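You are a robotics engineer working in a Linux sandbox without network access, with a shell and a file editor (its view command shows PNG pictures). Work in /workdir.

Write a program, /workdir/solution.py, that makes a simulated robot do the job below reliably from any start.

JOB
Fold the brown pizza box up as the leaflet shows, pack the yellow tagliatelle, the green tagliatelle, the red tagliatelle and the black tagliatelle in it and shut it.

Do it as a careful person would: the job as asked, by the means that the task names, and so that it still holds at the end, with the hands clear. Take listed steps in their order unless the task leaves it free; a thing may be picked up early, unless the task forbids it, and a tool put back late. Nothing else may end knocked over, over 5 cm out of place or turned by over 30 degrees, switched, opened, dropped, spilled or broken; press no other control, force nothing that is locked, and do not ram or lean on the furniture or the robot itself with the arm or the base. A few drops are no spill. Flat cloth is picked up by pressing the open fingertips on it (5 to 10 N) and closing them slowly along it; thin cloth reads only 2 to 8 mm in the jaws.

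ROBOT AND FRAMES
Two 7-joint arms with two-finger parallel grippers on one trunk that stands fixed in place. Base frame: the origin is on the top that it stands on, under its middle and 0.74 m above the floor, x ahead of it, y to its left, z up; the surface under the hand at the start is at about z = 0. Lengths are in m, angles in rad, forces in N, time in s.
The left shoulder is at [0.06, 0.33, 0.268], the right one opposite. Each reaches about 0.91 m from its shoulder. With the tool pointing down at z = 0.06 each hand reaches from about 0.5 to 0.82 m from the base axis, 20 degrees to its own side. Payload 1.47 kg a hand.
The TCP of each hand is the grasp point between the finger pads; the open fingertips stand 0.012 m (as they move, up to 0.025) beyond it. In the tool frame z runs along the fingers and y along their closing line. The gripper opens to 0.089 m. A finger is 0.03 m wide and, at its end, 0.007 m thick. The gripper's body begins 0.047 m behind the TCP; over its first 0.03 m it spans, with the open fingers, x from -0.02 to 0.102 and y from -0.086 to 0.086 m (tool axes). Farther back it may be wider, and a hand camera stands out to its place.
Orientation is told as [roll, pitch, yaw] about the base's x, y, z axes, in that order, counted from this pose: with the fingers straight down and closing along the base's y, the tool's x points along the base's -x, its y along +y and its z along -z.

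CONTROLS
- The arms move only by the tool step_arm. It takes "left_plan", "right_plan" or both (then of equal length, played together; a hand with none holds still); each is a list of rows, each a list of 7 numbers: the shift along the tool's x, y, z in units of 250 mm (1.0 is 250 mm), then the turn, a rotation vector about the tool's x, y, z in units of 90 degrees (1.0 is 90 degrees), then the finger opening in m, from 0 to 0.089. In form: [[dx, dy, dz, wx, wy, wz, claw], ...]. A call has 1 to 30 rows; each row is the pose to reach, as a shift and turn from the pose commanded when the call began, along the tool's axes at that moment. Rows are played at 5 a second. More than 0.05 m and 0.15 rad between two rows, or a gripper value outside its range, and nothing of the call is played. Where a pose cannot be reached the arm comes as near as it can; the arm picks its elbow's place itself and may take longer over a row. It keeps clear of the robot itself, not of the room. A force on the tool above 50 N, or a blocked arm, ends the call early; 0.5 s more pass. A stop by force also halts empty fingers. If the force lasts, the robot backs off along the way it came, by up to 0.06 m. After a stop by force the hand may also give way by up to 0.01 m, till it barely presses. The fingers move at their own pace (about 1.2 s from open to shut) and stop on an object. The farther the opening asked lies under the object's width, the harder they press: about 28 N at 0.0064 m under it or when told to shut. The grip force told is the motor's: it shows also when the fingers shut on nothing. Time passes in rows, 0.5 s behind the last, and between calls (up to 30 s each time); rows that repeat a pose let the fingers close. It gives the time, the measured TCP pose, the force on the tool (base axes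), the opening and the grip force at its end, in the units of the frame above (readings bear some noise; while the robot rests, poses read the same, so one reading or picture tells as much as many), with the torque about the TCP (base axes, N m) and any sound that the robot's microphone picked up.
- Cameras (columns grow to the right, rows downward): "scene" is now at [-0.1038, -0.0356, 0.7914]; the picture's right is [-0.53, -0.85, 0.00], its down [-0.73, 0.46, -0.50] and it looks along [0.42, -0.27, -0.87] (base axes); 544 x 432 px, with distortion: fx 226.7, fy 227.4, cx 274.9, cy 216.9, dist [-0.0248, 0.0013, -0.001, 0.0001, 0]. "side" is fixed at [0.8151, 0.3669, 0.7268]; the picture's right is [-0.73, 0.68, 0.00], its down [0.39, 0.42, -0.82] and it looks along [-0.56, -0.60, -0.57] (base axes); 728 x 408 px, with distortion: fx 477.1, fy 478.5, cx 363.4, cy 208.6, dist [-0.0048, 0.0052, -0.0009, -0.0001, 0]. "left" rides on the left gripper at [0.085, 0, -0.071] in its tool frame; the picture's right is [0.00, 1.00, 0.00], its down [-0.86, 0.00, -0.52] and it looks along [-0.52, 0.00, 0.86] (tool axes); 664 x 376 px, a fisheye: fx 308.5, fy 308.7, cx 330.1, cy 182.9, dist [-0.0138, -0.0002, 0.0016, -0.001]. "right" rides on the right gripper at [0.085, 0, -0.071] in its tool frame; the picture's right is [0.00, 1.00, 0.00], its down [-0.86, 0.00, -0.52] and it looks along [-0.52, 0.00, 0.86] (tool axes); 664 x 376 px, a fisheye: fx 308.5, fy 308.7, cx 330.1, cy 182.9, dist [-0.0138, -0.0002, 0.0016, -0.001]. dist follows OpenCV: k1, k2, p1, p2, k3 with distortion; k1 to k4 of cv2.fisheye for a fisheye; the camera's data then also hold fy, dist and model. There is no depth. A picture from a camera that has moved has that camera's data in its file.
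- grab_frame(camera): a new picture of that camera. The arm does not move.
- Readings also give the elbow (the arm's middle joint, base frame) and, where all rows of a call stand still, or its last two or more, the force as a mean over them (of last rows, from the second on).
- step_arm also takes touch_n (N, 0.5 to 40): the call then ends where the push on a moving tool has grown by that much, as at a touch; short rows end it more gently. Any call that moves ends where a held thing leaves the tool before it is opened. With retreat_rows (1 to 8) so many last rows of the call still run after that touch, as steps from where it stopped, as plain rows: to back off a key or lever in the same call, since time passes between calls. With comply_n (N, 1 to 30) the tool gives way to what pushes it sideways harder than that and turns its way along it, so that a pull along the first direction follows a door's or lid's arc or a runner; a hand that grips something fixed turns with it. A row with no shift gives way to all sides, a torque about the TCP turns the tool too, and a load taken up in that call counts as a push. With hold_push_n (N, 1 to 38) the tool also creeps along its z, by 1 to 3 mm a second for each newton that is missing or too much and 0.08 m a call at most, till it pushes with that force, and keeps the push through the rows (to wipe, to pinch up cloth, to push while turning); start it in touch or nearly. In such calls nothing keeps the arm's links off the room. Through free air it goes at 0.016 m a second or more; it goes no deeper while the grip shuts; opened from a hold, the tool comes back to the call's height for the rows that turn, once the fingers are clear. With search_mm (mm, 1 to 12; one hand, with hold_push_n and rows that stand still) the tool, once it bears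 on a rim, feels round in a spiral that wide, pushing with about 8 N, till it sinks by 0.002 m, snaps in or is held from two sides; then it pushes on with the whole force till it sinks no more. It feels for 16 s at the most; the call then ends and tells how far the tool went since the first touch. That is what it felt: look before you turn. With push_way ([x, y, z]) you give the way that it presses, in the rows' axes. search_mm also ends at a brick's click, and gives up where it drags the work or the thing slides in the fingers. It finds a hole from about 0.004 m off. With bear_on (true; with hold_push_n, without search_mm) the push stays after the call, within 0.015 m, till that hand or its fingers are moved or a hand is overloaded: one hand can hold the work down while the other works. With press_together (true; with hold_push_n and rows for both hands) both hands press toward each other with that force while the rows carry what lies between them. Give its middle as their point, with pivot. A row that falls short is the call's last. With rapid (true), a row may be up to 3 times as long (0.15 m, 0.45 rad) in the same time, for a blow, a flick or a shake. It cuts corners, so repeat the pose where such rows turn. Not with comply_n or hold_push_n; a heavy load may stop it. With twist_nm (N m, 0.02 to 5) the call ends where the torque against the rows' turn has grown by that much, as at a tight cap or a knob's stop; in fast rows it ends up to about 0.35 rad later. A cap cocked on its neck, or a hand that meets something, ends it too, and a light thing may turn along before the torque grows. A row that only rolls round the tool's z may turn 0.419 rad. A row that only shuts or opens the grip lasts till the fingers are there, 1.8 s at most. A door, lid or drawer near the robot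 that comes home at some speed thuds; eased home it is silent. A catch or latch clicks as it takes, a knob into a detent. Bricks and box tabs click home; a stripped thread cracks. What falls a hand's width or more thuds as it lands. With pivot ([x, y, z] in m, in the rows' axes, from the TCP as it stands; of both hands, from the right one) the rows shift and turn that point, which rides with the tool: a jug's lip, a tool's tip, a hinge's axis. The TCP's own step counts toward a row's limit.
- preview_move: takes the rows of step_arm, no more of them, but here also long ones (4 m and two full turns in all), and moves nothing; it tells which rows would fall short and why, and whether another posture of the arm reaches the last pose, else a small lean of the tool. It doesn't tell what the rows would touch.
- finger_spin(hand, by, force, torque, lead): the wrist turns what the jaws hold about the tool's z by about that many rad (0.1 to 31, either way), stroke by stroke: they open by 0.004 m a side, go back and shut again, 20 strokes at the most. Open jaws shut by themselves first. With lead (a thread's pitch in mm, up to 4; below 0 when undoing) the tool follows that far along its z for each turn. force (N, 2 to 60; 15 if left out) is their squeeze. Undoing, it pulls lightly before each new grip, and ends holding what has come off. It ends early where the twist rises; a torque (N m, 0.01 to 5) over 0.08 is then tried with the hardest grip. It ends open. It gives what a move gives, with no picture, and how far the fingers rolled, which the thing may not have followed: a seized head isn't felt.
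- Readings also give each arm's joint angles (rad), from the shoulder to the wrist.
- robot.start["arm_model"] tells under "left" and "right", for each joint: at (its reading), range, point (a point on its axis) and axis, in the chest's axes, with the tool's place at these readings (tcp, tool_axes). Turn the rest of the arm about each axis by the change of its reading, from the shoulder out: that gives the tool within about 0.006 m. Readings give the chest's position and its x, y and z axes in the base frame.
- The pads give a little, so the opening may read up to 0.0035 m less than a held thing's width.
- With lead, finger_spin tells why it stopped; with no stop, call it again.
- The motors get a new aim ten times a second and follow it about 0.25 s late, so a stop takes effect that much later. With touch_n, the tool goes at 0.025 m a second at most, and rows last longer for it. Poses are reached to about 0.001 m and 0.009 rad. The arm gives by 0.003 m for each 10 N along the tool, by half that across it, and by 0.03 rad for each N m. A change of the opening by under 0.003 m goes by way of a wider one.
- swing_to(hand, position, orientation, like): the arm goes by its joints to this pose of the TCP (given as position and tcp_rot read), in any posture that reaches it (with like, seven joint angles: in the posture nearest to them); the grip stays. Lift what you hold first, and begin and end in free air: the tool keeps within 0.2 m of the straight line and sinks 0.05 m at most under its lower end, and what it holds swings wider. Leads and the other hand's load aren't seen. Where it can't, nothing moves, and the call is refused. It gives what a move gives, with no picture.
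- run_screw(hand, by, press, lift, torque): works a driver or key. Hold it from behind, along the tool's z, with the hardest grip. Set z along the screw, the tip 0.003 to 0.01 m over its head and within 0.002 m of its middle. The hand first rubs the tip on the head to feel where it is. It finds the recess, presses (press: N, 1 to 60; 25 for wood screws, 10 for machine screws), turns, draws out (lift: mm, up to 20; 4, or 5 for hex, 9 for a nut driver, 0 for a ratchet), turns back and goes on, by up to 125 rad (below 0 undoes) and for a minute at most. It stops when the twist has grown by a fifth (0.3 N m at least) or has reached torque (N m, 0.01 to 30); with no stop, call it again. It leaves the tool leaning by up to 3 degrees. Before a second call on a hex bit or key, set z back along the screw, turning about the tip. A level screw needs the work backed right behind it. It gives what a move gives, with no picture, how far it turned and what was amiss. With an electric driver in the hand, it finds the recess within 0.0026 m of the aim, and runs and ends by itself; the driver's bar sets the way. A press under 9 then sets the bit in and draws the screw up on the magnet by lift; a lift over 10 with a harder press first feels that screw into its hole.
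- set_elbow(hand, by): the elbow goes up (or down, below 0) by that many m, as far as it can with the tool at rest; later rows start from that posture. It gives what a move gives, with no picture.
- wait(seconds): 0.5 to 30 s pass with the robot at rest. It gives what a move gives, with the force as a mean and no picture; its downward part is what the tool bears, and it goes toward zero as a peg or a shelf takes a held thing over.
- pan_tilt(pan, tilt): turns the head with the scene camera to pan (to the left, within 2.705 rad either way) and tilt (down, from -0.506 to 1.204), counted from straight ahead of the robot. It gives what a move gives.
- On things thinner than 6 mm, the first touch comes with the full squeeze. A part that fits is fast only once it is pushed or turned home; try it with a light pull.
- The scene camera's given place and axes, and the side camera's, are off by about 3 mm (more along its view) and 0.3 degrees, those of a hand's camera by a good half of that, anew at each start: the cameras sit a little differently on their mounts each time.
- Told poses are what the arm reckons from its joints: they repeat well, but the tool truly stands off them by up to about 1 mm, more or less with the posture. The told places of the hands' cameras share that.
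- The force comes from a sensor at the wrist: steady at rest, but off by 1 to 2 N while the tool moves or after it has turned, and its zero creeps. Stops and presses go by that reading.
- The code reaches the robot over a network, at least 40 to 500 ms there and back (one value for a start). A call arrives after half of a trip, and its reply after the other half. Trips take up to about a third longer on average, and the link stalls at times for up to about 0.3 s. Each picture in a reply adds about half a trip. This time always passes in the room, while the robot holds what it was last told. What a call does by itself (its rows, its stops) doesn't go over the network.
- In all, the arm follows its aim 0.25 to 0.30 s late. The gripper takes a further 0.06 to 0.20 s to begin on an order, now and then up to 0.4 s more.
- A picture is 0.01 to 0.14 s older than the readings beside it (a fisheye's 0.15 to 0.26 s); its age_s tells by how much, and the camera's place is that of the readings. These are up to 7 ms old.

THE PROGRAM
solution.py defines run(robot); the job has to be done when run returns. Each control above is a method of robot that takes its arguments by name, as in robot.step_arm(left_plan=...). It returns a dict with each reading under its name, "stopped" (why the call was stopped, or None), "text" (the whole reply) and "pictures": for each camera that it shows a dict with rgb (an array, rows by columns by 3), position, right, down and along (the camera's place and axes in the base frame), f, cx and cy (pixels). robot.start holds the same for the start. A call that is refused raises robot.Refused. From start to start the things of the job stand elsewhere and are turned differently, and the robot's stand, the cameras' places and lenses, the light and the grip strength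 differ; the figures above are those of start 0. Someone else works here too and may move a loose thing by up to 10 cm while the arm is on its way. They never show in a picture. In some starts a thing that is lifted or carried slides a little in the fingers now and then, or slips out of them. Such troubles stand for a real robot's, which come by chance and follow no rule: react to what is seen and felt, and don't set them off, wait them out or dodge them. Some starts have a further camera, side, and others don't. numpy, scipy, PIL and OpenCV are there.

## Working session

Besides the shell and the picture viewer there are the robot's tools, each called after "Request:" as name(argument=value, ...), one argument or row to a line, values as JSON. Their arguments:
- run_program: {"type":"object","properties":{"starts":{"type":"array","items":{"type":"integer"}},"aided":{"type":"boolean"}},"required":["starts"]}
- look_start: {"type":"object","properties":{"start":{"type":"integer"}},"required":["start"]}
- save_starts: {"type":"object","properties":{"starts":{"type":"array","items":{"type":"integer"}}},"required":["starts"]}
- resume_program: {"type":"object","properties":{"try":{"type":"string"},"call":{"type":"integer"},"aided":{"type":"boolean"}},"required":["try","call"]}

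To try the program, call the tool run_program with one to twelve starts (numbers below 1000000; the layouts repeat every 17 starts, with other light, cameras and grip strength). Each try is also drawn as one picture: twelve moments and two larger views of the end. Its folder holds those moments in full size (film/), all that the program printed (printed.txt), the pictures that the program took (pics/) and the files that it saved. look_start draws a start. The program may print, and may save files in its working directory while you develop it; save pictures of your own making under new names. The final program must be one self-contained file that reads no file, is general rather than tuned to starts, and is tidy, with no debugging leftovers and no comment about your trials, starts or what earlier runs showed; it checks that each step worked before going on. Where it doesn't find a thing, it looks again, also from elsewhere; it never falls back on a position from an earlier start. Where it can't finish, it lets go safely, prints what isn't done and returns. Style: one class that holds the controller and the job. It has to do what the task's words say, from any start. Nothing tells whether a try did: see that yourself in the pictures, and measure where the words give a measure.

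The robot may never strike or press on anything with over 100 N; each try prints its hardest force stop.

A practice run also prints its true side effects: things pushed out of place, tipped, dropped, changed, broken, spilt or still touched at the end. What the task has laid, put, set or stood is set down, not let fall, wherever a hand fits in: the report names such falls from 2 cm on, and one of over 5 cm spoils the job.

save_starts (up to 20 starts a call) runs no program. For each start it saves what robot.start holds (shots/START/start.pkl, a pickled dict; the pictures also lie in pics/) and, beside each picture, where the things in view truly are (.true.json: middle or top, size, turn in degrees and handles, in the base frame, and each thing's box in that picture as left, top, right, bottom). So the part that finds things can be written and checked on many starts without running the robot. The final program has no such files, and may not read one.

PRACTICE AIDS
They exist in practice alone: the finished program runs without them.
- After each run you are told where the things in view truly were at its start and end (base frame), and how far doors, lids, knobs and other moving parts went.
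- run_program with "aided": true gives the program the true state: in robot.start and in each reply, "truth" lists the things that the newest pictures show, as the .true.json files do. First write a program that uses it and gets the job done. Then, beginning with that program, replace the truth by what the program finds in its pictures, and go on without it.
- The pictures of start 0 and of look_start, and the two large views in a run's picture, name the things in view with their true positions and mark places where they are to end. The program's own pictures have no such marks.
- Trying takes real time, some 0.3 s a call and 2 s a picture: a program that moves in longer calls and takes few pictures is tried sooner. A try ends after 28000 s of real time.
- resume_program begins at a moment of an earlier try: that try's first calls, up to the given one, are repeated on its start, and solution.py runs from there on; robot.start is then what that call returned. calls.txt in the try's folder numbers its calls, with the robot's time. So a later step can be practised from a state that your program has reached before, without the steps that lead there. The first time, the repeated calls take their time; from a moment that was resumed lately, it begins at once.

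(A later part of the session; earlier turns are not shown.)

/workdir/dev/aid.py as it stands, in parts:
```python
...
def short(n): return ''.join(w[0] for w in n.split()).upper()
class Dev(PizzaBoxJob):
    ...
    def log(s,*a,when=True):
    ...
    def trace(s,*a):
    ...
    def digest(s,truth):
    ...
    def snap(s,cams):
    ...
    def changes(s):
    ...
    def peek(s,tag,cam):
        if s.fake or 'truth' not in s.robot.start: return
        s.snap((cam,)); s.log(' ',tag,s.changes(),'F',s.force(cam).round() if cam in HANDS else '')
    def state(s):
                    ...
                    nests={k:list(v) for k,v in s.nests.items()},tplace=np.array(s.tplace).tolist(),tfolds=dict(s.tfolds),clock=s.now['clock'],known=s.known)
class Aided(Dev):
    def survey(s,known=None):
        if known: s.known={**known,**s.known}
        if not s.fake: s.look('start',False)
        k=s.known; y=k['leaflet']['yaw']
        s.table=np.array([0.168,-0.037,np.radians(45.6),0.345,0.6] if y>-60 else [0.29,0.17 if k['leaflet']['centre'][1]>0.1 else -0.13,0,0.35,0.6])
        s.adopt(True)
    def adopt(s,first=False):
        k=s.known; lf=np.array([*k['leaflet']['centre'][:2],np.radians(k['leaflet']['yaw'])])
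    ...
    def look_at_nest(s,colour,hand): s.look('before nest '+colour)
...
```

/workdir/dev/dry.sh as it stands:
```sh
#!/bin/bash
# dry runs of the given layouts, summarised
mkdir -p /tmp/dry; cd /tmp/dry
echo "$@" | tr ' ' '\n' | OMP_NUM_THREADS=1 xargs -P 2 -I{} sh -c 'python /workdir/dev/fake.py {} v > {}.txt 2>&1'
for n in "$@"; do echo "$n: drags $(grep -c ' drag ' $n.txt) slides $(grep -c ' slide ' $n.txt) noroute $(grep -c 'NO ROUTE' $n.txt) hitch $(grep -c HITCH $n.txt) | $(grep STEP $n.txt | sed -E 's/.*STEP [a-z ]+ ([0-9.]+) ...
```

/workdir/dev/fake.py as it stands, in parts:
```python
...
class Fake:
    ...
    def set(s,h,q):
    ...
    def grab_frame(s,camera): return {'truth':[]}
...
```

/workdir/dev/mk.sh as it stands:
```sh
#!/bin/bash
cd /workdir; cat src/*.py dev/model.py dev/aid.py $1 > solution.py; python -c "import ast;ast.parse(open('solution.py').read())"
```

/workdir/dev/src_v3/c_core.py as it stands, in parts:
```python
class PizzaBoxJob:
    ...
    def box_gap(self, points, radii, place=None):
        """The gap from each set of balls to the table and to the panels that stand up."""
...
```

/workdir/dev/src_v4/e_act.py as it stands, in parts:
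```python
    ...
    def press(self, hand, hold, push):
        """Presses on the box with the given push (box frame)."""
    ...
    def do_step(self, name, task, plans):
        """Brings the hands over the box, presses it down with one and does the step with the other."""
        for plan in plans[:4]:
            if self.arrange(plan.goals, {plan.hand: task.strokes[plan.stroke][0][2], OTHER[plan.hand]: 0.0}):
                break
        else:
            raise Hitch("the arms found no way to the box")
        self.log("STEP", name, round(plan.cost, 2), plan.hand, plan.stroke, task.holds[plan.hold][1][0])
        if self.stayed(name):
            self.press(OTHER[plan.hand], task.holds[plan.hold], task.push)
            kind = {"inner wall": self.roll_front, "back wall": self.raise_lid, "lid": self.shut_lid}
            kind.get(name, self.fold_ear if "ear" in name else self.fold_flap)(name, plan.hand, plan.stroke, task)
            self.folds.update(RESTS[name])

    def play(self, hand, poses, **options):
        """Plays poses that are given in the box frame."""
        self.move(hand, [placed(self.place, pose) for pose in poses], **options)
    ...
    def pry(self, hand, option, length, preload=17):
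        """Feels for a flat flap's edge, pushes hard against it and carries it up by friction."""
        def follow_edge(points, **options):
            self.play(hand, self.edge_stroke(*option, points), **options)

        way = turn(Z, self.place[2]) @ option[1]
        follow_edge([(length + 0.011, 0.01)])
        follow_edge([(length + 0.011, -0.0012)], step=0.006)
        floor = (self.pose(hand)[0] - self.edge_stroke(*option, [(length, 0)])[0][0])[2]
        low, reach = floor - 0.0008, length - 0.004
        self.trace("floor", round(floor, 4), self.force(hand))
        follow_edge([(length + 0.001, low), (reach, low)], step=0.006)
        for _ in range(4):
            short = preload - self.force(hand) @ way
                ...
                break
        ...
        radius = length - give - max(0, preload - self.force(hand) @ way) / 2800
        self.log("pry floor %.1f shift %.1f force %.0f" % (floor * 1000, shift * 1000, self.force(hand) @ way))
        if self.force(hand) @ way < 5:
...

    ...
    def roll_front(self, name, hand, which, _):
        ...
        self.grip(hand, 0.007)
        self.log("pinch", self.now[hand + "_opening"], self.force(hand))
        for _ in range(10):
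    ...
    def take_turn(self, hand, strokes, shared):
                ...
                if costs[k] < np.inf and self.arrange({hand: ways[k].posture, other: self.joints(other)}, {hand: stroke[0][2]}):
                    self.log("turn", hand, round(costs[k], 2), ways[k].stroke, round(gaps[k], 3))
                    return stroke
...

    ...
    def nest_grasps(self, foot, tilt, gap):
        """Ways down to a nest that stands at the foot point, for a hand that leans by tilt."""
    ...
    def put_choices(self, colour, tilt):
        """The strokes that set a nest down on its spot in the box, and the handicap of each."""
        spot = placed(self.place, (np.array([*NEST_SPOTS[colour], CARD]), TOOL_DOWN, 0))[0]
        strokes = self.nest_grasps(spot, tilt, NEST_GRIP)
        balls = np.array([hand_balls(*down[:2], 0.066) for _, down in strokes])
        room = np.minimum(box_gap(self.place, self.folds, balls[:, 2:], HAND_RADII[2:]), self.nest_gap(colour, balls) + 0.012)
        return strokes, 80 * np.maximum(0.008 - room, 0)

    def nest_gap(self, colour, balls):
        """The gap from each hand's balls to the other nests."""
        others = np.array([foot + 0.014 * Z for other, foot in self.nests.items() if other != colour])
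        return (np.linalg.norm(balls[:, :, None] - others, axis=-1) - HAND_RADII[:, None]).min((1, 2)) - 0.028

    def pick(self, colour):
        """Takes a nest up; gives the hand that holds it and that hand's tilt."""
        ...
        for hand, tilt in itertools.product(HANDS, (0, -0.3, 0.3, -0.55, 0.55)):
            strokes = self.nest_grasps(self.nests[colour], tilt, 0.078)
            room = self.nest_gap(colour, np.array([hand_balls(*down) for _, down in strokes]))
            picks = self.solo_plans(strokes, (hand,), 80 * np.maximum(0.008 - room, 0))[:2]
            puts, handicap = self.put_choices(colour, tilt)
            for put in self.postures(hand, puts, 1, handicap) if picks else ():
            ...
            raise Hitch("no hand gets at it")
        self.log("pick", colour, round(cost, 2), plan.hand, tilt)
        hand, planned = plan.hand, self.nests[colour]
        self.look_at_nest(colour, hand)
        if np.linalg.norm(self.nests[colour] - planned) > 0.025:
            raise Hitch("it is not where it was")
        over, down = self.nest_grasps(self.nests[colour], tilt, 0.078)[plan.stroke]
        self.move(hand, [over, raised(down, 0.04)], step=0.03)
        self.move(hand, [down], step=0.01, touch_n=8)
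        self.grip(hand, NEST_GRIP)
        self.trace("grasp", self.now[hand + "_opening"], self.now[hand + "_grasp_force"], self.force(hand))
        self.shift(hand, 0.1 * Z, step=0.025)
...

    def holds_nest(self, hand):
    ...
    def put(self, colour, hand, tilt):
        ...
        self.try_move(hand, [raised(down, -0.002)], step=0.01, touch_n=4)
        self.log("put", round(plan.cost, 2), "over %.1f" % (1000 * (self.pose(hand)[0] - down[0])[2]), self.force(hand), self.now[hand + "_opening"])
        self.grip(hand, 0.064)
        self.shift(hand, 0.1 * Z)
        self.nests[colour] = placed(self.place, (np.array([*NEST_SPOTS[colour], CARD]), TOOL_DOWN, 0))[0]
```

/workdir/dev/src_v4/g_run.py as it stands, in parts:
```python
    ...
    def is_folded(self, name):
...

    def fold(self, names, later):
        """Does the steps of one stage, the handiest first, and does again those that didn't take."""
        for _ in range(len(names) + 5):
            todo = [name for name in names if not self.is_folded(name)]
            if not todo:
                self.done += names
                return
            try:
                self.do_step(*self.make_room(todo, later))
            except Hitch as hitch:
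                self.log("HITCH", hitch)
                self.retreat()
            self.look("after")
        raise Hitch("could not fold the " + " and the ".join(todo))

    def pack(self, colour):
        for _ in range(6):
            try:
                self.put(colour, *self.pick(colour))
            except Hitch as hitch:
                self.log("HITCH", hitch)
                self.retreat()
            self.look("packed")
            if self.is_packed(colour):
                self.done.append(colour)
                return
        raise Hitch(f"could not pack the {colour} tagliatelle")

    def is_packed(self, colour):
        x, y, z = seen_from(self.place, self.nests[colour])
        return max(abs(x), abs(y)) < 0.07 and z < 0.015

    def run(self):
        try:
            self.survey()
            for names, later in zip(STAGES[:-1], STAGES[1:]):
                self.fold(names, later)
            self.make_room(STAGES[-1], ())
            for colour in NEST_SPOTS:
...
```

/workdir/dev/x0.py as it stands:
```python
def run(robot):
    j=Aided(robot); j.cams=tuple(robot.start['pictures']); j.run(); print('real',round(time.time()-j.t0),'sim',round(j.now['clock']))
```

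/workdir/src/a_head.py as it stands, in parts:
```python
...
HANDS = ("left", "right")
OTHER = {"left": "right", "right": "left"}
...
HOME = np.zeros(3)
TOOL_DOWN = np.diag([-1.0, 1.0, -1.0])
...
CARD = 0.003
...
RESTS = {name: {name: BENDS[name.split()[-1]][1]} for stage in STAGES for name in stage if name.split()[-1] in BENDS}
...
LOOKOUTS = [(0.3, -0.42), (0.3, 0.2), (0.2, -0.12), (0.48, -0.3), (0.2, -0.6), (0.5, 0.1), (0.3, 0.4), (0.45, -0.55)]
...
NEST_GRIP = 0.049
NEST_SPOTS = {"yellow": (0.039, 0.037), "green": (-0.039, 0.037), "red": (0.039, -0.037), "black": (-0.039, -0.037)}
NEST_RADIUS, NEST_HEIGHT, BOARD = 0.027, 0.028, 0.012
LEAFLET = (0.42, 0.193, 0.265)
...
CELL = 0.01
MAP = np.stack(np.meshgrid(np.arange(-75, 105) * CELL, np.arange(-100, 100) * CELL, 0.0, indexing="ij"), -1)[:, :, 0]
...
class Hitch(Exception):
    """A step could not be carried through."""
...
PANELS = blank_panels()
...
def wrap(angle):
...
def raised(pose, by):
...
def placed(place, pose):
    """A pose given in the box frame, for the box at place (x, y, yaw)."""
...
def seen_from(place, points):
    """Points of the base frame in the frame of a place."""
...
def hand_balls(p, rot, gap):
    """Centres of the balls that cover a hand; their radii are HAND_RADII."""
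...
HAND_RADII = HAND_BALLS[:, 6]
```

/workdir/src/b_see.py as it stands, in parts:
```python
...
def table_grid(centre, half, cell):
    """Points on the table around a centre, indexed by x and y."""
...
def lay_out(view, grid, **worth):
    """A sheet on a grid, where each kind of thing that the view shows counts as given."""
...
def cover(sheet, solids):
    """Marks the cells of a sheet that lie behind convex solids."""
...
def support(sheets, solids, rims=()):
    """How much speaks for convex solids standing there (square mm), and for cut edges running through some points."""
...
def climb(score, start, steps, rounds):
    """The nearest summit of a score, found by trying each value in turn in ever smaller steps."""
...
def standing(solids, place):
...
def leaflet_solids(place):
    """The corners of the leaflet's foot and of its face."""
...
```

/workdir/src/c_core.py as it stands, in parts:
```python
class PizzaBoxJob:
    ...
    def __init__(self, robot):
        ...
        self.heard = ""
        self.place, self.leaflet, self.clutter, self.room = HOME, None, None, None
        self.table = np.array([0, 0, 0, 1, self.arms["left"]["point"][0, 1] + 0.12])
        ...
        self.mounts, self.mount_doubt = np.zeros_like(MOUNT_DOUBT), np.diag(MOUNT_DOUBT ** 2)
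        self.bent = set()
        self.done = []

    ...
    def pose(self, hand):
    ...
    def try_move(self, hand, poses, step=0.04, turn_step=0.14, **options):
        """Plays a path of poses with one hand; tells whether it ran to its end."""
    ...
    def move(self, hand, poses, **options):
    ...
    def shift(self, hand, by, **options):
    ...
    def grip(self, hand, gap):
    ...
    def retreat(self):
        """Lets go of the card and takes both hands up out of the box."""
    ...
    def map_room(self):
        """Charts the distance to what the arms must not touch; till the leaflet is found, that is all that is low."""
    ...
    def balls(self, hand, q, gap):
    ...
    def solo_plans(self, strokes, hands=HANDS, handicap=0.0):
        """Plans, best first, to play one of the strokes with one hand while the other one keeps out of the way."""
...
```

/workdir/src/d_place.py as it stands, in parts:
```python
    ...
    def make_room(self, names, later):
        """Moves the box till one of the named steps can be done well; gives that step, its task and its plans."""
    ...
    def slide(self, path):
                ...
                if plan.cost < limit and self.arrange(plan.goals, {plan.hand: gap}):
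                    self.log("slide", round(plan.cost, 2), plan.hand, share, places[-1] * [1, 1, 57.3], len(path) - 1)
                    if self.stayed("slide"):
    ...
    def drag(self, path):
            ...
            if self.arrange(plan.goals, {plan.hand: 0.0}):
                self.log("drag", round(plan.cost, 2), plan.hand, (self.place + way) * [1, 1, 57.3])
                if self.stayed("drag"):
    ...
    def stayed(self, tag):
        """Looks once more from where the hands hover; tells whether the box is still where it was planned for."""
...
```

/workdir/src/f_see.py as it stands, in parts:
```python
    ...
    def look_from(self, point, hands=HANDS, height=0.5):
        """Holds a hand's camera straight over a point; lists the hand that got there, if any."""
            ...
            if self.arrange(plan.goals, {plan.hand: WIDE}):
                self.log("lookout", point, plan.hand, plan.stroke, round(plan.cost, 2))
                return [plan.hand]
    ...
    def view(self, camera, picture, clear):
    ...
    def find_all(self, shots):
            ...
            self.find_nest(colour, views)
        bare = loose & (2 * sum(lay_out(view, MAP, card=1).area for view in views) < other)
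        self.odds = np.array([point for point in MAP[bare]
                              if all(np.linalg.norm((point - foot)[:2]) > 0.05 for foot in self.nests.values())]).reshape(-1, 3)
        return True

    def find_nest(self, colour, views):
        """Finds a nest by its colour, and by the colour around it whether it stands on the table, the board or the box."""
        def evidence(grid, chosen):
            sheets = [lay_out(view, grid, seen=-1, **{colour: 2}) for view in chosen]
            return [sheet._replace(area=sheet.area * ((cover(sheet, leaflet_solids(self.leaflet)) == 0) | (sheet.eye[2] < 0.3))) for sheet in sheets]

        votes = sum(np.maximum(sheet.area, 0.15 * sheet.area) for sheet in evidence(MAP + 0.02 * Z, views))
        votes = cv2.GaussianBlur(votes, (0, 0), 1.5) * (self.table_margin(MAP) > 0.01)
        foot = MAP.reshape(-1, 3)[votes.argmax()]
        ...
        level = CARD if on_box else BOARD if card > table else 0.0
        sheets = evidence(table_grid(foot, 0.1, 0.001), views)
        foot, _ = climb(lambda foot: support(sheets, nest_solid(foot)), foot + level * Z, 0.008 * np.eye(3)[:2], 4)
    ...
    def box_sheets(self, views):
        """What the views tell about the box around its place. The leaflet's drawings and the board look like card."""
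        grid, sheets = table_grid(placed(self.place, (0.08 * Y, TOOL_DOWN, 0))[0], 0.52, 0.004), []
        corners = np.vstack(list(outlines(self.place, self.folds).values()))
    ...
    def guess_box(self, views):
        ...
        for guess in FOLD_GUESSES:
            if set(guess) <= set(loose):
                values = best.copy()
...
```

View /workdir/pics/m.png

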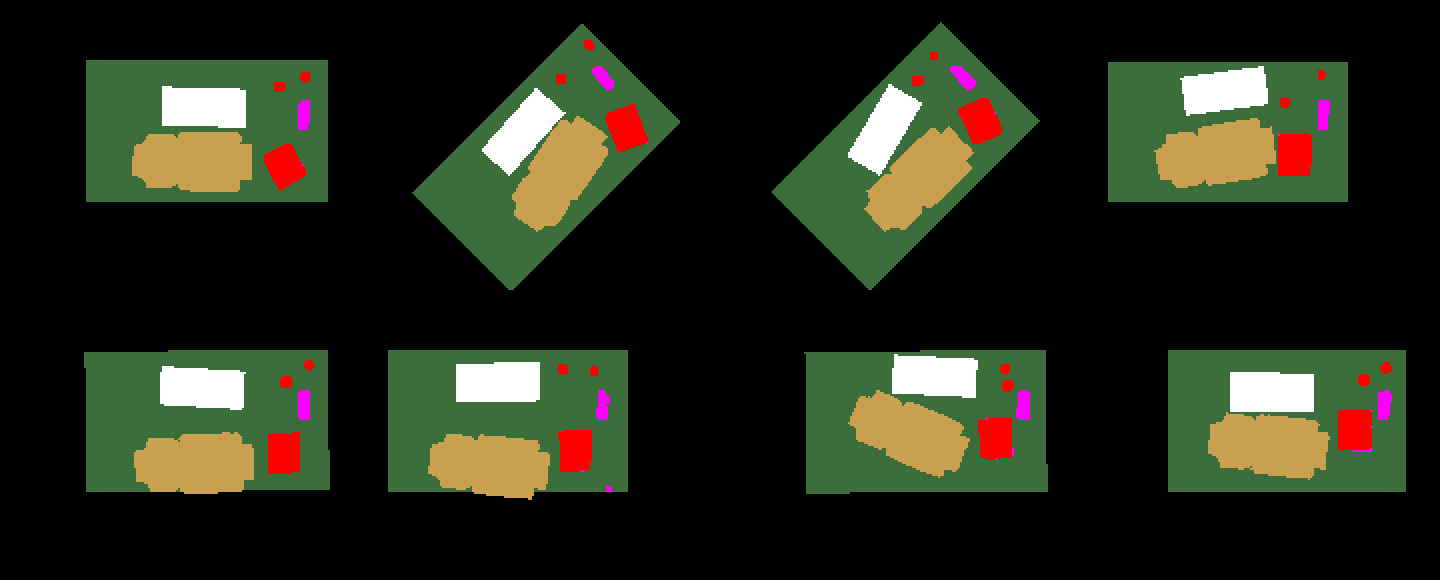

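```bash
cd /workdir && python - <<'E'
def sub(f,a,b,n=1):
    s=open(f).read(); assert s.count(a)>=1,(f,a); open(f,'w').write(s.replace(a,b) if n==0 else s.replace(a,b,n))
F='src/f_see.py'
sub(F,'''        bare = loose & (2 * sum(lay_out(view, MAP, card=1).area for view in views) < other)
        self.odds = np.array([point for point in MAP[bare]
                              if all(np.linalg.norm((point - foot)[:2]) > 0.05 for foot in self.nests.values())]).reshape(-1, 3)
        return True
''','''        loose &= 2 * sum(lay_out(view, MAP, card=1).area for view in views) < other
        for foot in self.nests.values():
            loose &= np.linalg.norm(MAP - foot, axis=-1) > 0.05
        self.odds = MAP[ndimage.binary_opening(loose, np.ones((3, 3)))]
        return True
''')
sub(F,'''            sheets = [lay_out(view, grid, seen=-1, **{colour: 2}) for view in chosen]
            return [sheet._replace(area=sheet.area * ((cover(sheet, leaflet_solids(self.leaflet)) == 0) | (sheet.eye[2] < 0.3))) for sheet in sheets]

        votes = sum(np.maximum(sheet.area, 0.15 * sheet.area) for sheet in evidence(MAP + 0.02 * Z, views))
''','''            return [self.past_leaflet(lay_out(view, grid, seen=-1, **{colour: 2})) for view in views]

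        votes = sum(np.maximum(sheet.area, 0.15 * sheet.area) for sheet in evidence(MAP + 0.02 * Z))
''')
sub(F,'def evidence(grid, chosen):','def evidence(grid):')
sub(F,'sheets = evidence(table_grid(foot, 0.1, 0.001), views)','sheets = evidence(table_grid(foot, 0.1, 0.001))')
sub(F,'''    def find_nest(self, colour, views):''','''    def past_leaflet(self, sheet):
        """Blanks out what the leaflet hides, unless the camera is right beside it."""
        hidden = cover(sheet, leaflet_solids(self.leaflet)) * (sheet.eye[2] > LEAFLET[2])
        return sheet._replace(area=sheet.area * (hidden == 0))

    def seek_nest(self, colour, views):
        """Finds a nest in the views at hand, or else by looking down from one point after another."""
        points = iter([self.nests.get(colour, self.place), self.place, *LOOKOUTS])
        while not self.find_nest(colour, views):
            point = next(points, None)
            if point is None:
                raise Hitch(f"the {colour} tagliatelle is not to be seen")
            views = self.views("scene", *self.look_from(point))

    def look(self, tag, views=()):
        """Brings what is known about the leaflet and the box up to date; gives the views."""
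        views = [*views, *self.views("scene", *HANDS)]
        sheets = [lay_out(view, MAP, paper=0.1, table=-1) for view in views if view.picture["position"][2] > LEAFLET[2] + 0.1]
        before = support(sheets, leaflet_solids(self.leaflet))
        place, top = climb(lambda place: support(sheets, leaflet_solids(place)), self.leaflet, np.diag([0.02, 0.02, 0.08]), 2)
        self.trace("leaflet", round(top - before), place - self.leaflet)
        if top > before + 5000:
            self.log("LEAFLET", place - self.leaflet)
            self.leaflet = place
            self.map_room()
        self.fit_box(views)
        self.touched = set()
        return views

    def inspect(self):
        """Takes a thorough look at the box, from either end."""
        views = []
        for depth in (-0.16, 0.2):
            views += self.views(*self.look_from(standing(depth * Y, self.place), height=0.36))
        self.touched = set(PANELS)
        return self.look("inspect", views[:-1])

    def find_nest(self, colour, views):''')
sub(F,'''            if set(guess) <= set(loose):''','''            if set(guess) <= self.touched.intersection(loose):''')
sub(F,'''        grid, sheets = table_grid(placed(self.place, (0.08 * Y, TOOL_DOWN, 0))[0], 0.52, 0.004), []''','''        grid, sheets = table_grid(standing(0.08 * Y, self.place), 0.52, 0.004), []''')
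sub('src/c_core.py','''        self.bent = set()
''','''        self.bent, self.touched = set(), set()
''')
sub('src/c_core.py','self.place, self.leaflet, self.clutter, self.room = HOME, None, None, None','self.place, self.leaflet, self.clutter, self.odds, self.room = HOME, None, None, None, None')
E='src/e_act.py'
sub(E,'''        if self.stayed(name):
            self.press(OTHER[plan.hand], task.holds[plan.hold], task.push)
''','''        if self.stayed(name):
            self.press(OTHER[plan.hand], task.holds[plan.hold], task.push)
            self.touched = {"back wall", "lid"} if name == "back wall" else set(RESTS[name])
            self.bent |= self.touched | {ear for ear in PANELS if "ear" in ear and PANELS[ear][0] == name}
''')
sub(E,'''        spot = placed(self.place, (np.array([*NEST_SPOTS[colour], CARD]), TOOL_DOWN, 0))[0]
        strokes = self.nest_grasps(spot, tilt, NEST_GRIP)
''','''        strokes = self.nest_grasps(standing(np.array([*NEST_SPOTS[colour], CARD]), self.place), tilt, NEST_GRIP)
''')
sub(E,'''        room = np.minimum(box_gap(self.place, self.folds, balls[:, 2:], HAND_RADII[2:]), self.nest_gap(colour, balls) + 0.012)
        return strokes, 80 * np.maximum(0.008 - room, 0)

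    def nest_gap(self, colour, balls):
        """The gap from each hand's balls to the other nests."""
        others = np.array([foot + 0.014 * Z for other, foot in self.nests.items() if other != colour])
        return (np.linalg.norm(balls[:, :, None] - others, axis=-1) - HAND_RADII[:, None]).min((1, 2)) - 0.028
''','''        return strokes, self.tightness(colour, balls, 0.012)

    def tightness(self, colour, balls, allowance=0.0):
        """The cost of each hand's balls being near the box's walls, the other nests or other things on the table."""
        gap = box_gap(self.place, self.folds, balls[:, 2:], HAND_RADII[2:])
        others = [(foot, NEST_RADIUS - allowance) for other, foot in self.nests.items() if other != colour]
        for foot, radius in others + [(point, CELL) for point in self.odds]:
            gap = np.minimum(gap, (np.linalg.norm(balls - foot - 0.014 * Z, axis=-1) - HAND_RADII).min(1) - radius)
        return 80 * np.maximum(0.008 - gap, 0)
''')
sub(E,'''            strokes = self.nest_grasps(self.nests[colour], tilt, 0.078)
            room = self.nest_gap(colour, np.array([hand_balls(*down) for _, down in strokes]))
            picks = self.solo_plans(strokes, (hand,), 80 * np.maximum(0.008 - room, 0))[:2]
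''','''            strokes = self.nest_grasps(self.nests[colour], tilt, 0.078)
            picks = self.solo_plans(strokes, (hand,), self.tightness(colour, np.array([hand_balls(*down) for _, down in strokes])))[:2]
''')
sub(E,'''        self.look_at_nest(colour, hand)
        if np.linalg.norm(self.nests[colour] - planned) > 0.025:
            raise Hitch("it is not where it was")
        over, down = self.nest_grasps(self.nests[colour], tilt, 0.078)[plan.stroke]
        self.move(hand, [over, raised(down, 0.04)], step=0.03)
        self.move(hand, [down], step=0.01, touch_n=8)
        self.grip(hand, NEST_GRIP)
''','''        if not self.find_nest(colour, self.views(hand)) or np.linalg.norm(self.nests[colour] - planned) > 0.025:
            raise Hitch("it is not where it was")
        over, down = self.nest_grasps(self.nests[colour], tilt, 0.078)[plan.stroke]
        self.move(hand, [over, raised(down, 0.04)], step=0.03)
        if not self.try_move(hand, [down], step=0.01, touch_n=6):
            if self.pose(hand)[0][2] > down[0][2] + BOARD:
                raise Hitch("a finger came down on something")
            self.shift(hand, 0.005 * Z)
        self.grip(hand, NEST_GRIP)
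''')
sub(E,'''        self.nests[colour] = placed(self.place, (np.array([*NEST_SPOTS[colour], CARD]), TOOL_DOWN, 0))[0]
''','''        if not held:
            raise Hitch("it slipped out of the fingers")
''')
sub(E,'''        self.grip(hand, 0.064)
''','''        held = self.holds_nest(hand) or self.pose(hand)[0][2] < down[0][2] - 1
        self.grip(hand, 0.064)
''')
sub(E,'''        held = self.holds_nest(hand) or self.pose(hand)[0][2] < down[0][2] - 1
''','''        held = self.holds_nest(hand)
''')
G='src/g_run.py'
s=open(G).read(); a=s.index('    def fold(self'); b=s.index('    def run(self)')
s=s[:a]+'''    def fold(self, names, later):
        """Does the steps of one stage, the handiest first, and does again those that didn't take."""
        for _ in range(len(names) + 6):
            todo = [name for name in names if not self.is_folded(name)]
            if not todo:
                self.done += names
                return
            try:
                name, task, plans = self.make_room(todo, later)
                if self.do_step(name, task, plans):
                    self.look("after")
                    if not self.is_folded(name):
                        self.inspect()
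            except Hitch as hitch:
                self.log("HITCH", hitch)
                self.retreat()
                self.inspect()
        raise Hitch("could not fold the " + " and the ".join(todo))

    def pack(self, colour):
        """Sets a nest down in the box; one that fell or that lies badly is taken up again."""
        if colour not in self.nests:
            self.seek_nest(colour, self.views("scene"))
        for _ in range(8):
            try:
                self.put(colour, *self.pick(colour))
                set_down = True
            except Hitch as hitch:
                self.log("HITCH", hitch)
                self.retreat()
                set_down = False
            self.seek_nest(colour, self.look("packed"))
            if set_down and np.abs(seen_from(self.place, self.nests[colour])).max() < 0.055:
                self.done.append(colour)
                return
        raise Hitch(f"could not pack the {colour} tagliatelle")

'''+s[b:]
open(G,'w').write(s)
sub(E,'''        """Brings the hands over the box, presses it down with one and does the step with the other."""''','''        """Presses the box down with one hand and does the step with the other; tells whether it came to that."""''')
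sub(E,'''        if self.stayed(name):
            self.press(OTHER[plan.hand], task.holds[plan.hold], task.push)
            self.touched = {"back wall", "lid"} if name == "back wall" else set(RESTS[name])
            self.bent |= self.touched | {ear for ear in PANELS if "ear" in ear and PANELS[ear][0] == name}
            kind = {"inner wall": self.roll_front, "back wall": self.raise_lid, "lid": self.shut_lid}
            kind.get(name, self.fold_ear if "ear" in name else self.fold_flap)(name, plan.hand, plan.stroke, task)
            self.folds.update(RESTS[name])
''','''        if not self.stayed(name):
            return False
        self.press(OTHER[plan.hand], task.holds[plan.hold], task.push)
        self.touched = {"back wall", "lid"} if name == "back wall" else set(RESTS[name])
        self.bent |= self.touched | {ear for ear in PANELS if "ear" in ear and PANELS[ear][0] == name}
        kind = {"inner wall": self.roll_front, "back wall": self.raise_lid, "lid": self.shut_lid}
        kind.get(name, self.fold_ear if "ear" in name else self.fold_flap)(name, plan.hand, plan.stroke, task)
        self.folds.update(RESTS[name])
        return True
''')
# dev classes
s=open('dev/aid.py').read(); a=s.index('class Aided(Dev):')
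s=s[:a]+'''class Seeing(Dev):
    """The real thing; the truth, if there is any, is only logged."""
    def __init__(s,robot):
        super().__init__(robot); s.aided='truth' in robot.start; s.recent=[]; s.errs=[]
    def shot(s,camera,picture=None):
        if picture is None:
            r=s.robot.grab_frame(camera=camera); s.digest(r.get('truth',[])); picture=r['pictures'][camera]
        out=super().shot(camera,picture); s.recent.append((camera,{**picture,'rgb':cv2.imencode('.png',picture['rgb'])[1]},np.packbits(out[2])))
        return out
    def belief(s):
        return pickle.loads(pickle.dumps({k:getattr(s,k) for k in KEEP}))
    def fit_box(s,views):
        before=s.belief(); sd=super().fit_box(views); s.sd=sd*[1000,1000,57.3]; s.before=before; return sd
    def dump(s,tag,n):
        if s.record: pickle.dump(dict(tag=tag,shots=s.recent[-n:],before=s.before,after=s.belief(),now={k:v for k,v in s.now.items() if k not in('pictures','truth')},tplace=s.tplace,tfolds=dict(s.tfolds),known=s.known),open('look%03d.pkl'%s.shots,'wb'))
        s.recent=s.recent[-3:]; s.shots+=1
        d=(s.place-s.before['place'])*[1000,1000,57.3]; moved='moved %s'%d.round(1) if np.abs(d*[1,1,4]).max()>(6 if tag.startswith('before') else 14) and tag!='survey' else ''
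        if s.aided:
            e=np.r_[seen_from(s.tplace,s.place*[1,1,0])[:2]*1000,np.degrees(wrap(s.place[2]-s.tplace[2]))]; s.errs.append(e)
            bad=' '.join('%s %.0f/%.0f'%(short(k),v,s.tfolds[k]) for k,v in s.folds.items() if abs(v-s.tfolds[k])>(20 if 'ear' in k else 8))
            err='ERR %s'%e.round(1) if np.abs(e*[1,1,4]).max()>3.5 else ''; ch=s.changes()
        else:
            bad=err=''; s.tfolds=dict(s.folds); ch=s.changes() if not tag.startswith('before') else ''
        (s.log if bad or err or moved or tag=='inspect' else s.trace)(' look',s.shots-1,tag,ch,moved,err,bad and 'BAD '+bad)
    def survey(s):
        super().survey(); s.dump('survey',len(s.recent))
    def look(s,tag,views=()):
        out=super().look(tag,views); s.dump(tag,len(out)+(tag=='inspect')); return out
    def find_nest(s,colour,views):
        ok=super().find_nest(colour,views); t=s.known.get(colour+' tagliatelle')
        if ok and t:
            e=1000*(s.nests[colour]-[*t['centre'][:2],t['foot_top_z'][0]]); (s.log if np.abs(e).max()>5 else s.trace)('nest error',colour,e.round())
        s.log('NEST NOT FOUND',colour,when=not ok)
        if s.record and len(views)==1: pickle.dump(dict(colour=colour,shots=s.recent[-1:],before=s.belief(),known=s.known),open('nest%03d_%d.pkl'%(s.shots,s.now['clock']),'wb'))
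        return ok
KEEP=('place','folds','leaflet','table','clutter','odds','nests','tints','mounts','mount_doubt','bent','touched','done')
class Aided(Dev):
    """For dry runs: no pictures."""
    def survey(s):
        k=s.known; y=k['leaflet']['yaw']
        s.table=np.array([0.168,-0.037,np.radians(45.6),0.345,0.6] if y>-60 else [0.29,0.17 if k['leaflet']['centre'][1]>0.1 else -0.13,0,0.35,0.6])
        s.leaflet=np.array([*k['leaflet']['centre'][:2],np.radians(y)]); s.map_room(); s.place=s.tplace.copy(); s.odds=np.zeros((0,3))
        s.nests={c:np.array([*k[c+' tagliatelle']['centre'][:2],k[c+' tagliatelle']['foot_top_z'][0]]) for c in NEST_SPOTS}
        d=np.full(MAP.shape[:2],1.0)
        for n,t in k.items():
            if n in('pasta board','crumb tray') or 'tagliatelle' in n:
                l=np.abs(seen_from([*t['centre'][:2],np.radians(t['yaw'])],MAP)[...,:2])-np.array(t['size'][:2])/2
                d=np.minimum(d,np.linalg.norm(np.maximum(l,0),axis=-1))
        s.clutter=d
    def look(s,tag,views=()): return []
    def views(s,*c): return []
    def find_nest(s,c,views): return True
    def put(s,c,hand,tilt):
        super().put(c,hand,tilt); s.nests[c]=standing(np.array([*NEST_SPOTS[c],CARD]),s.place)
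'''
s=s.replace("s.snap((cam,)); s.log(' ',tag","s.snap((cam,)); s.trace(' ',tag")
open('dev/aid.py','w').write(s)
open('dev/x0.py','w').write('''def run(robot):
    j=(Aided if type(robot).__name__=='Fake' else Seeing)(robot); j.run(); print('real',round(time.time()-j.t0),'sim',round(j.now['clock']))
    if getattr(j,'errs',None): print('rms',np.sqrt((np.array(j.errs)**2).mean(0)))
''')
E
sed -i 's/self.log("pry floor/self.trace("pry floor/; s/self.log("pinch"/self.trace("pinch"/; s/self.log("turn", hand/self.trace("turn", hand/; s/self.log("put", round/self.trace("put", round/; s/self.log("pick", colour/self.trace("pick", colour/' src/e_act.py; sed -i 's/self.log("lookout"/self.trace("lookout"/' src/f_see.py
sed -i 's/self.log("STEP", name, round(plan.cost, 2), plan.hand, plan.stroke, task.holds\[plan.hold\]\[1\]\[0\])/self.trace("STEP", name, round(plan.cost, 2), plan.hand, plan.stroke, task.holds[plan.hold][1][0])/' src/e_act.py; sed -i 's/self.log("slide"/self.trace("slide"/; s/self.log("drag"/self.trace("drag"/' src/d_place.py
dev/mk.sh dev/x0.py && dev/dry.sh 11 13
```

```text
11: drags 0 slides 7 noroute 0 hitch 0 | 2.89 2.25 1.78 1.14 1.46 1.27 2.47 0.65 1.11 2.98 1.01 1.51 | OK real 73 sim 463 
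13: drags 1 slides 5 noroute 0 hitch 0 | 3.19 2.28 0.61 0.6 1.7 0.69 1.59 0.84 0.92 0.86 0.96 1.62 | OK real 77 sim 415 
```

```bash
cd /workdir && (nohup dev/dry.sh 3 4 > /tmp/dry34.txt 2>&1 &) ; sleep 2
```

```text
(no output)
```

Request:
run_program(
  starts=[34,35,36,39,40,42,48,49],
  aided=true,
)

```text
start 34: the program ran to its end; ended at 1589 s after 855 calls; force stops 2, the hardest at 50 N; side effects: none; picture: runs/048_start34/film.png
truly, at the start (base frame, m): brown pizza box middle [0.136, -0.154, 0.002], turned -1.0 degrees; yellow tagliatelle middle [0.506, -0.5, 0.014], turned 104.0 degrees; brown pizza box inside top [0.136, -0.152, 0.003], turned -1.0 degrees; green tagliatelle middle [0.556, -0.629, 0.014], turned -16.0 degrees; red tagliatelle middle [0.14, -0.465, 0.026], turned -160.0 degrees; black tagliatelle middle [0.184, -0.542, 0.026], turned -120.0 degrees; leaflet middle [0.41, -0.126, 0.133], turned -91.0 degrees; brown pizza box right back ear middle [0.255, -0.033, 0.002], turned to 0.0 degrees (shut 90.0, open 0.0); brown pizza box right side middle [0.254, -0.155, 0.002], turned to 0.0 degrees (shut 90.0, open 0.0); pasta board middle [0.118, -0.528, 0.006], turned -60.0 degrees; brown pizza box right lid wing middle [0.247, 0.089, 0.002], turned to 0.0 degrees (shut 90.0, open 0.0); brown pizza box right front ear middle [0.253, -0.278, 0.002], turned to -0.0 degrees (shut 90.0, open 0.0); brown pizza box back wall middle [0.137, -0.031, 0.002], turned to -0.0 degrees (shut 90.0, open 0.0); brown pizza box lid middle [0.139, 0.087, 0.002], turned to 0.0 degrees (shut 90.0, open 0.0); crumb tray middle [0.37, -0.62, 0.01], turned -3.0 degrees; brown pizza box front wall middle [0.135, -0.277, 0.002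], turned to -0.0 degrees (shut 90.0, open 0.0)
truly, at the end (base frame, m): brown pizza box middle [0.299, 0.211, 0.002], turned -59.0 degrees; yellow tagliatelle middle [0.351, 0.192, 0.017], turned -79.0 degrees; brown pizza box inside top [0.301, 0.211, 0.003], turned -59.0 degrees; green tagliatelle middle [0.306, 0.257, 0.017], turned 42.0 degrees; red tagliatelle middle [0.282, 0.154, 0.017], turned -72.0 degrees; black tagliatelle middle [0.249, 0.222, 0.017], turned -32.0 degrees; brown pizza box lid flap middle [0.346, 0.238, 0.235], turned to -5.3 degrees (shut 90.0, open 0.0); brown pizza box lid middle [0.381, 0.259, 0.129], turned to 58.2 degrees (shut 90.0, open 0.0); brown pizza box left lid wing middle [0.318, 0.323, 0.125], turned to 88.1 degrees (shut 90.0, open 0.0); brown pizza box right lid wing middle [0.408, 0.172, 0.125], turned to 87.6 degrees (shut 90.0, open 0.0); brown pizza box wall top middle [0.219, 0.163, 0.055], turned to 77.4 degrees (shut 90.0, open 0.0); brown pizza box inner wall middle [0.222, 0.165, 0.03], turned to 101.7 degrees (shut 90.0, open 0.0); brown pizza box front wall middle [0.216, 0.161, 0.028], turned to 89.6 degrees (shut 90.0, open 0.0); brown pizza box right front ear middle [0.251, 0.109, 0.028], turned to 89.6 degrees (shut 90.0, open 0.0); brown pizza box left front ear middle [0.187, 0.217, 0.028], turned to 89.6 degrees (shut 90.0, open 0.0); brown pizza box back wall middle [0.396, 0.268, 0.023], turned to 53.5 degrees (shut 90.0, open 0.0)
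truly, parts that move: brown pizza box right back ear turns from 90 (shut) to 0 (open) degrees: 0 at the start, -20.4 to 168.2 on the way, 89.2 at the end; brown pizza box right side turns from 90 (shut) to 0 (open) degrees: 0 at the start, 0 to 145.1 on the way, 89.8 at the end; brown pizza box right lid wing turns from 90 (shut) to 0 (open) degrees: 0 at the start, -0.1 to 149.7 on the way, 87.6 at the end; brown pizza box right front ear turns from 90 (shut) to 0 (open) degrees: -0 at the start, -20.1 to 168 on the way, 89.6 at the end; brown pizza box back wall turns from 90 (shut) to 0 (open) degrees: -0 at the start, -0.3 to 90.5 on the way, 53.5 at the end; brown pizza box lid turns from 90 (shut) to 0 (open) degrees: 0 at the start, -3.3 to 91.2 on the way, 58.2 at the end; brown pizza box front wall turns from 90 (shut) to 0 (open) degrees: -0 at the start, -0.1 to 90.6 on the way, 89.6 at the end; brown pizza box lid flap turns from 90 (shut) to 0 (open) degrees: 0 at the start, -17.7 to 113.1 on the way, -5.3 at the end
48 STOP left stopped in : the force on the tool passed its limit at 50 N (the readings []
48 HITCH the left arm was stopped
60  look 2 inspect    
585 LEAFLET [ 0.02 -0.01  0.08]
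585  look 30 after  moved [-2.9  6.2 -4.2]  
736  look 37 before right lid wing   ERR [-2.4  3.8 -0.4] 
775  look 38 after RLW=89  ERR [-3.5  4.1 -0.4] BAD LF 83/66
803  look 39 before slide    BAD LF 94/66
816  look 40 moved WT=79   BAD LF 94/66
829  look 41 before back wall    BAD LF 99/66
862  look 42 after BW=28 RLW=89   BAD LF 99/66
895  look 43 before put    BAD LF 111/66
906  look 44 packed    BAD LF 110/66
938  look 45 before put    BAD LF 110/66
950  look 46 packed    BAD LF 110/66
991  look 47 before put    BAD LF 110/66
1002  look 48 packed    BAD LF 110/66
1023 nest error black [1. 5. 0.]
1041  look 49 before put    BAD LF 108/66
1052  look 50 packed    BAD LF 107/66
1065  look 51 before lid    BAD LF 119/66
1113 STOP right stopped in : the held thing left the tool; the commanded pose is now the  []
1119  look 52 after BW=86 L=78 LF=-6 LLW=90   BAD LF 86/-6
1130  look 53 inspect RS=90 LS=90   BAD LF 86/-6
1145  look 54 before lid    BAD LF 86/-6
1200  look 55 after BW=86 L=79 LF=-6  ERR [-0.3  0.1 -1. ] BAD LF 86/-6
1211  look 56 inspect    BAD LF 86/-6
1225  look 57 before lid    BAD LF 86/-6
1275 STOP right stopped in : the held thing left the tool; the commanded pose is now the  []
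1281  look 58 after BW=86 L=79 LF=-6   BAD LF 86/-6
1292  look 59 inspect    BAD LF 86/-6
1306  look 60 before lid    BAD LF 86/-6
1355 STOP right stopped in : the held thing left the tool; the commanded pose is now the  []
1361  look 61 after BW=86 L=78 LF=-6   BAD LF 86/-6
1372  look 62 inspect    BAD LF 86/-6
1386  look 63 before lid    BAD LF 86/-6
1435 STOP right stopped in ): the held thing left the tool; the commanded pose is now the []
1441  look 64 after BW=86 L=78 LF=-6   BAD LF 86/-6
1452  look 65 inspect    BAD LF 86/-6
1467  look 66 before lid    BAD LF 86/-6
1520  look 67 after BW=85 L=70 LF=-6   BAD LF 86/-6
1533  look 68 inspect BW=82 L=60   BAD LF 86/-6
1549  look 69 before lid    BAD LF 86/-5
1567 STOP left stopped in ): the force on the tool passed its limit at 50 N (the reading []
1567 HITCH the left arm was stopped
1585  look 70 inspect WT=77 BW=54 L=58 LLW=88   BAD BW 85/54 L 90/58 LF 86/-5
Not finished: could not fold the lid.
real 2485 sim 1585
rms [1.172 1.438 0.271]

start 35: the program ran to its end; ended at 946 s after 565 calls; force stops 0; side effects: none; picture: runs/048_start35/film.png
truly, at the start (base frame, m): brown pizza box middle [0.142, -0.149, 0.002], turned 6.0 degrees; yellow tagliatelle middle [0.469, -0.36, 0.014], turned 102.0 degrees; brown pizza box inside top [0.142, -0.147, 0.003], turned 6.0 degrees; green tagliatelle middle [0.559, -0.579, 0.014], turned 37.0 degrees; red tagliatelle middle [0.181, -0.47, 0.026], turned 176.0 degrees; black tagliatelle middle [0.19, -0.557, 0.026], turned -144.0 degrees; leaflet middle [0.447, -0.06, 0.133], turned -80.0 degrees; brown pizza box right back ear middle [0.247, -0.015, 0.002], turned to 0.0 degrees (shut 90.0, open 0.0); brown pizza box right side middle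 [0.26, -0.137, 0.002], turned to 0.0 degrees (shut 90.0, open 0.0); brown pizza box right front ear middle [0.272, -0.259, 0.002], turned to -0.0 degrees (shut 90.0, open 0.0); brown pizza box right lid wing middle [0.225, 0.105, 0.002], turned to 0.0 degrees (shut 90.0, open 0.0); brown pizza box back wall middle [0.13, -0.027, 0.002], turned to -0.0 degrees (shut 90.0, open 0.0); brown pizza box lid middle [0.118, 0.091, 0.002], turned to 0.0 degrees (shut 90.0, open 0.0); brown pizza box front wall middle [0.154, -0.272, 0.002], turned to -0.0 degrees (shut 90.0, open 0.0); pasta board middle [0.136, -0.519, 0.006], turned -84.0 degrees; brown pizza box wall top middle [0.157, -0.302, 0.002], turned to -0.0 degrees (shut 90.0, open 0.0)
truly, at the end (base frame, m): brown pizza box middle [0.261, -0.31, 0.002], turned 11.0 degrees; yellow tagliatelle middle [0.295, -0.263, 0.017], turned 161.0 degrees; brown pizza box inside top [0.261, -0.309, 0.003], turned 11.0 degrees; green tagliatelle middle [0.219, -0.279, 0.017], turned 98.0 degrees; red tagliatelle middle [0.31, -0.335, 0.017], turned -92.0 degrees; brown pizza box wall top middle [0.279, -0.402, 0.055], turned to 78.8 degrees (shut 90.0, open 0.0); brown pizza box back wall middle [0.242, -0.215, 0.028], turned to 87.8 degrees (shut 90.0, open 0.0); brown pizza box inner wall middle [0.279, -0.398, 0.03], turned to 100.3 degrees (shut 90.0, open 0.0); brown pizza box front wall middle [0.28, -0.405, 0.028], turned to 89.6 degrees (shut 90.0, open 0.0); brown pizza box lid flap middle [0.278, -0.394, 0.028], turned to 86.2 degrees (shut 90.0, open 0.0); brown pizza box right back ear middle [0.304, -0.207, 0.028], turned to 89.9 degrees (shut 90.0, open 0.0); brown pizza box left front ear middle [0.218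, -0.414, 0.028], turned to 89.6 degrees (shut 90.0, open 0.0); brown pizza box right front ear middle [0.341, -0.39, 0.028], turned to 89.6 degrees (shut 90.0, open 0.0); brown pizza box lid middle [0.26, -0.304, 0.052], turned to 93.6 degrees (shut 90.0, open 0.0); brown pizza box left lid wing middle [0.175, -0.324, 0.031], turned to 90.5 degrees (shut 90.0, open 0.0); brown pizza box left side middle [0.171, -0.328, 0.028], turned to 89.5 degrees (shut 90.0, open 0.0)
truly, parts that move: brown pizza box right back ear turns from 90 (shut) to 0 (open) degrees: 0 at the start, -20.4 to 155.1 on the way, 89.9 at the end; brown pizza box right side turns from 90 (shut) to 0 (open) degrees: 0 at the start, 0 to 145.1 on the way, 88.7 at the end; brown pizza box right front ear turns from 90 (shut) to 0 (open) degrees: -0 at the start, -20.1 to 159.8 on the way, 89.6 at the end; brown pizza box right lid wing turns from 90 (shut) to 0 (open) degrees: 0 at the start, 0 to 153.8 on the way, 90.6 at the end; brown pizza box back wall turns from 90 (shut) to 0 (open) degrees: -0 at the start, -1 to 90.5 on the way, 87.8 at the end; brown pizza box lid turns from 90 (shut) to 0 (open) degrees: 0 at the start, -3.9 to 93.6 on the way, 93.6 at the end; brown pizza box front wall turns from 90 (shut) to 0 (open) degrees: -0 at the start, -0.1 to 90.6 on the way, 89.6 at the end; brown pizza box wall top turns from 90 (shut) to 0 (open) degrees: -0 at the start, -0 to 81.2 on the way, 78.8 at the end
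14 nest error black [-5. -2.  0.]
444  look 24 after  moved [-8.8 -2.7 -3.9]  
492  look 27 before left lid wing   ERR [-0.7  4.1 -0.1] 
545  look 29 before slide    BAD LF 80/65
558  look 30 moved WT=80 RS=90   BAD LF 93/65
577  look 31 before right lid wing   ERR [-0.6  4.3 -0.1] 
680  look 36 after BW=-1 moved [  12.  -131.3    3.8]  BAD L 2/11
702  look 37 inspect L=1   BAD LF 31/65
752  look 39 after    BAD BW 29/-1
The box is folded, packed and shut.
real 1613 sim 945
rms [1.137 2.2   0.135]

start 36: the program ran to its end; ended at 927 s after 668 calls; force stops 0; side effects: none; picture: runs/048_start36/film.png
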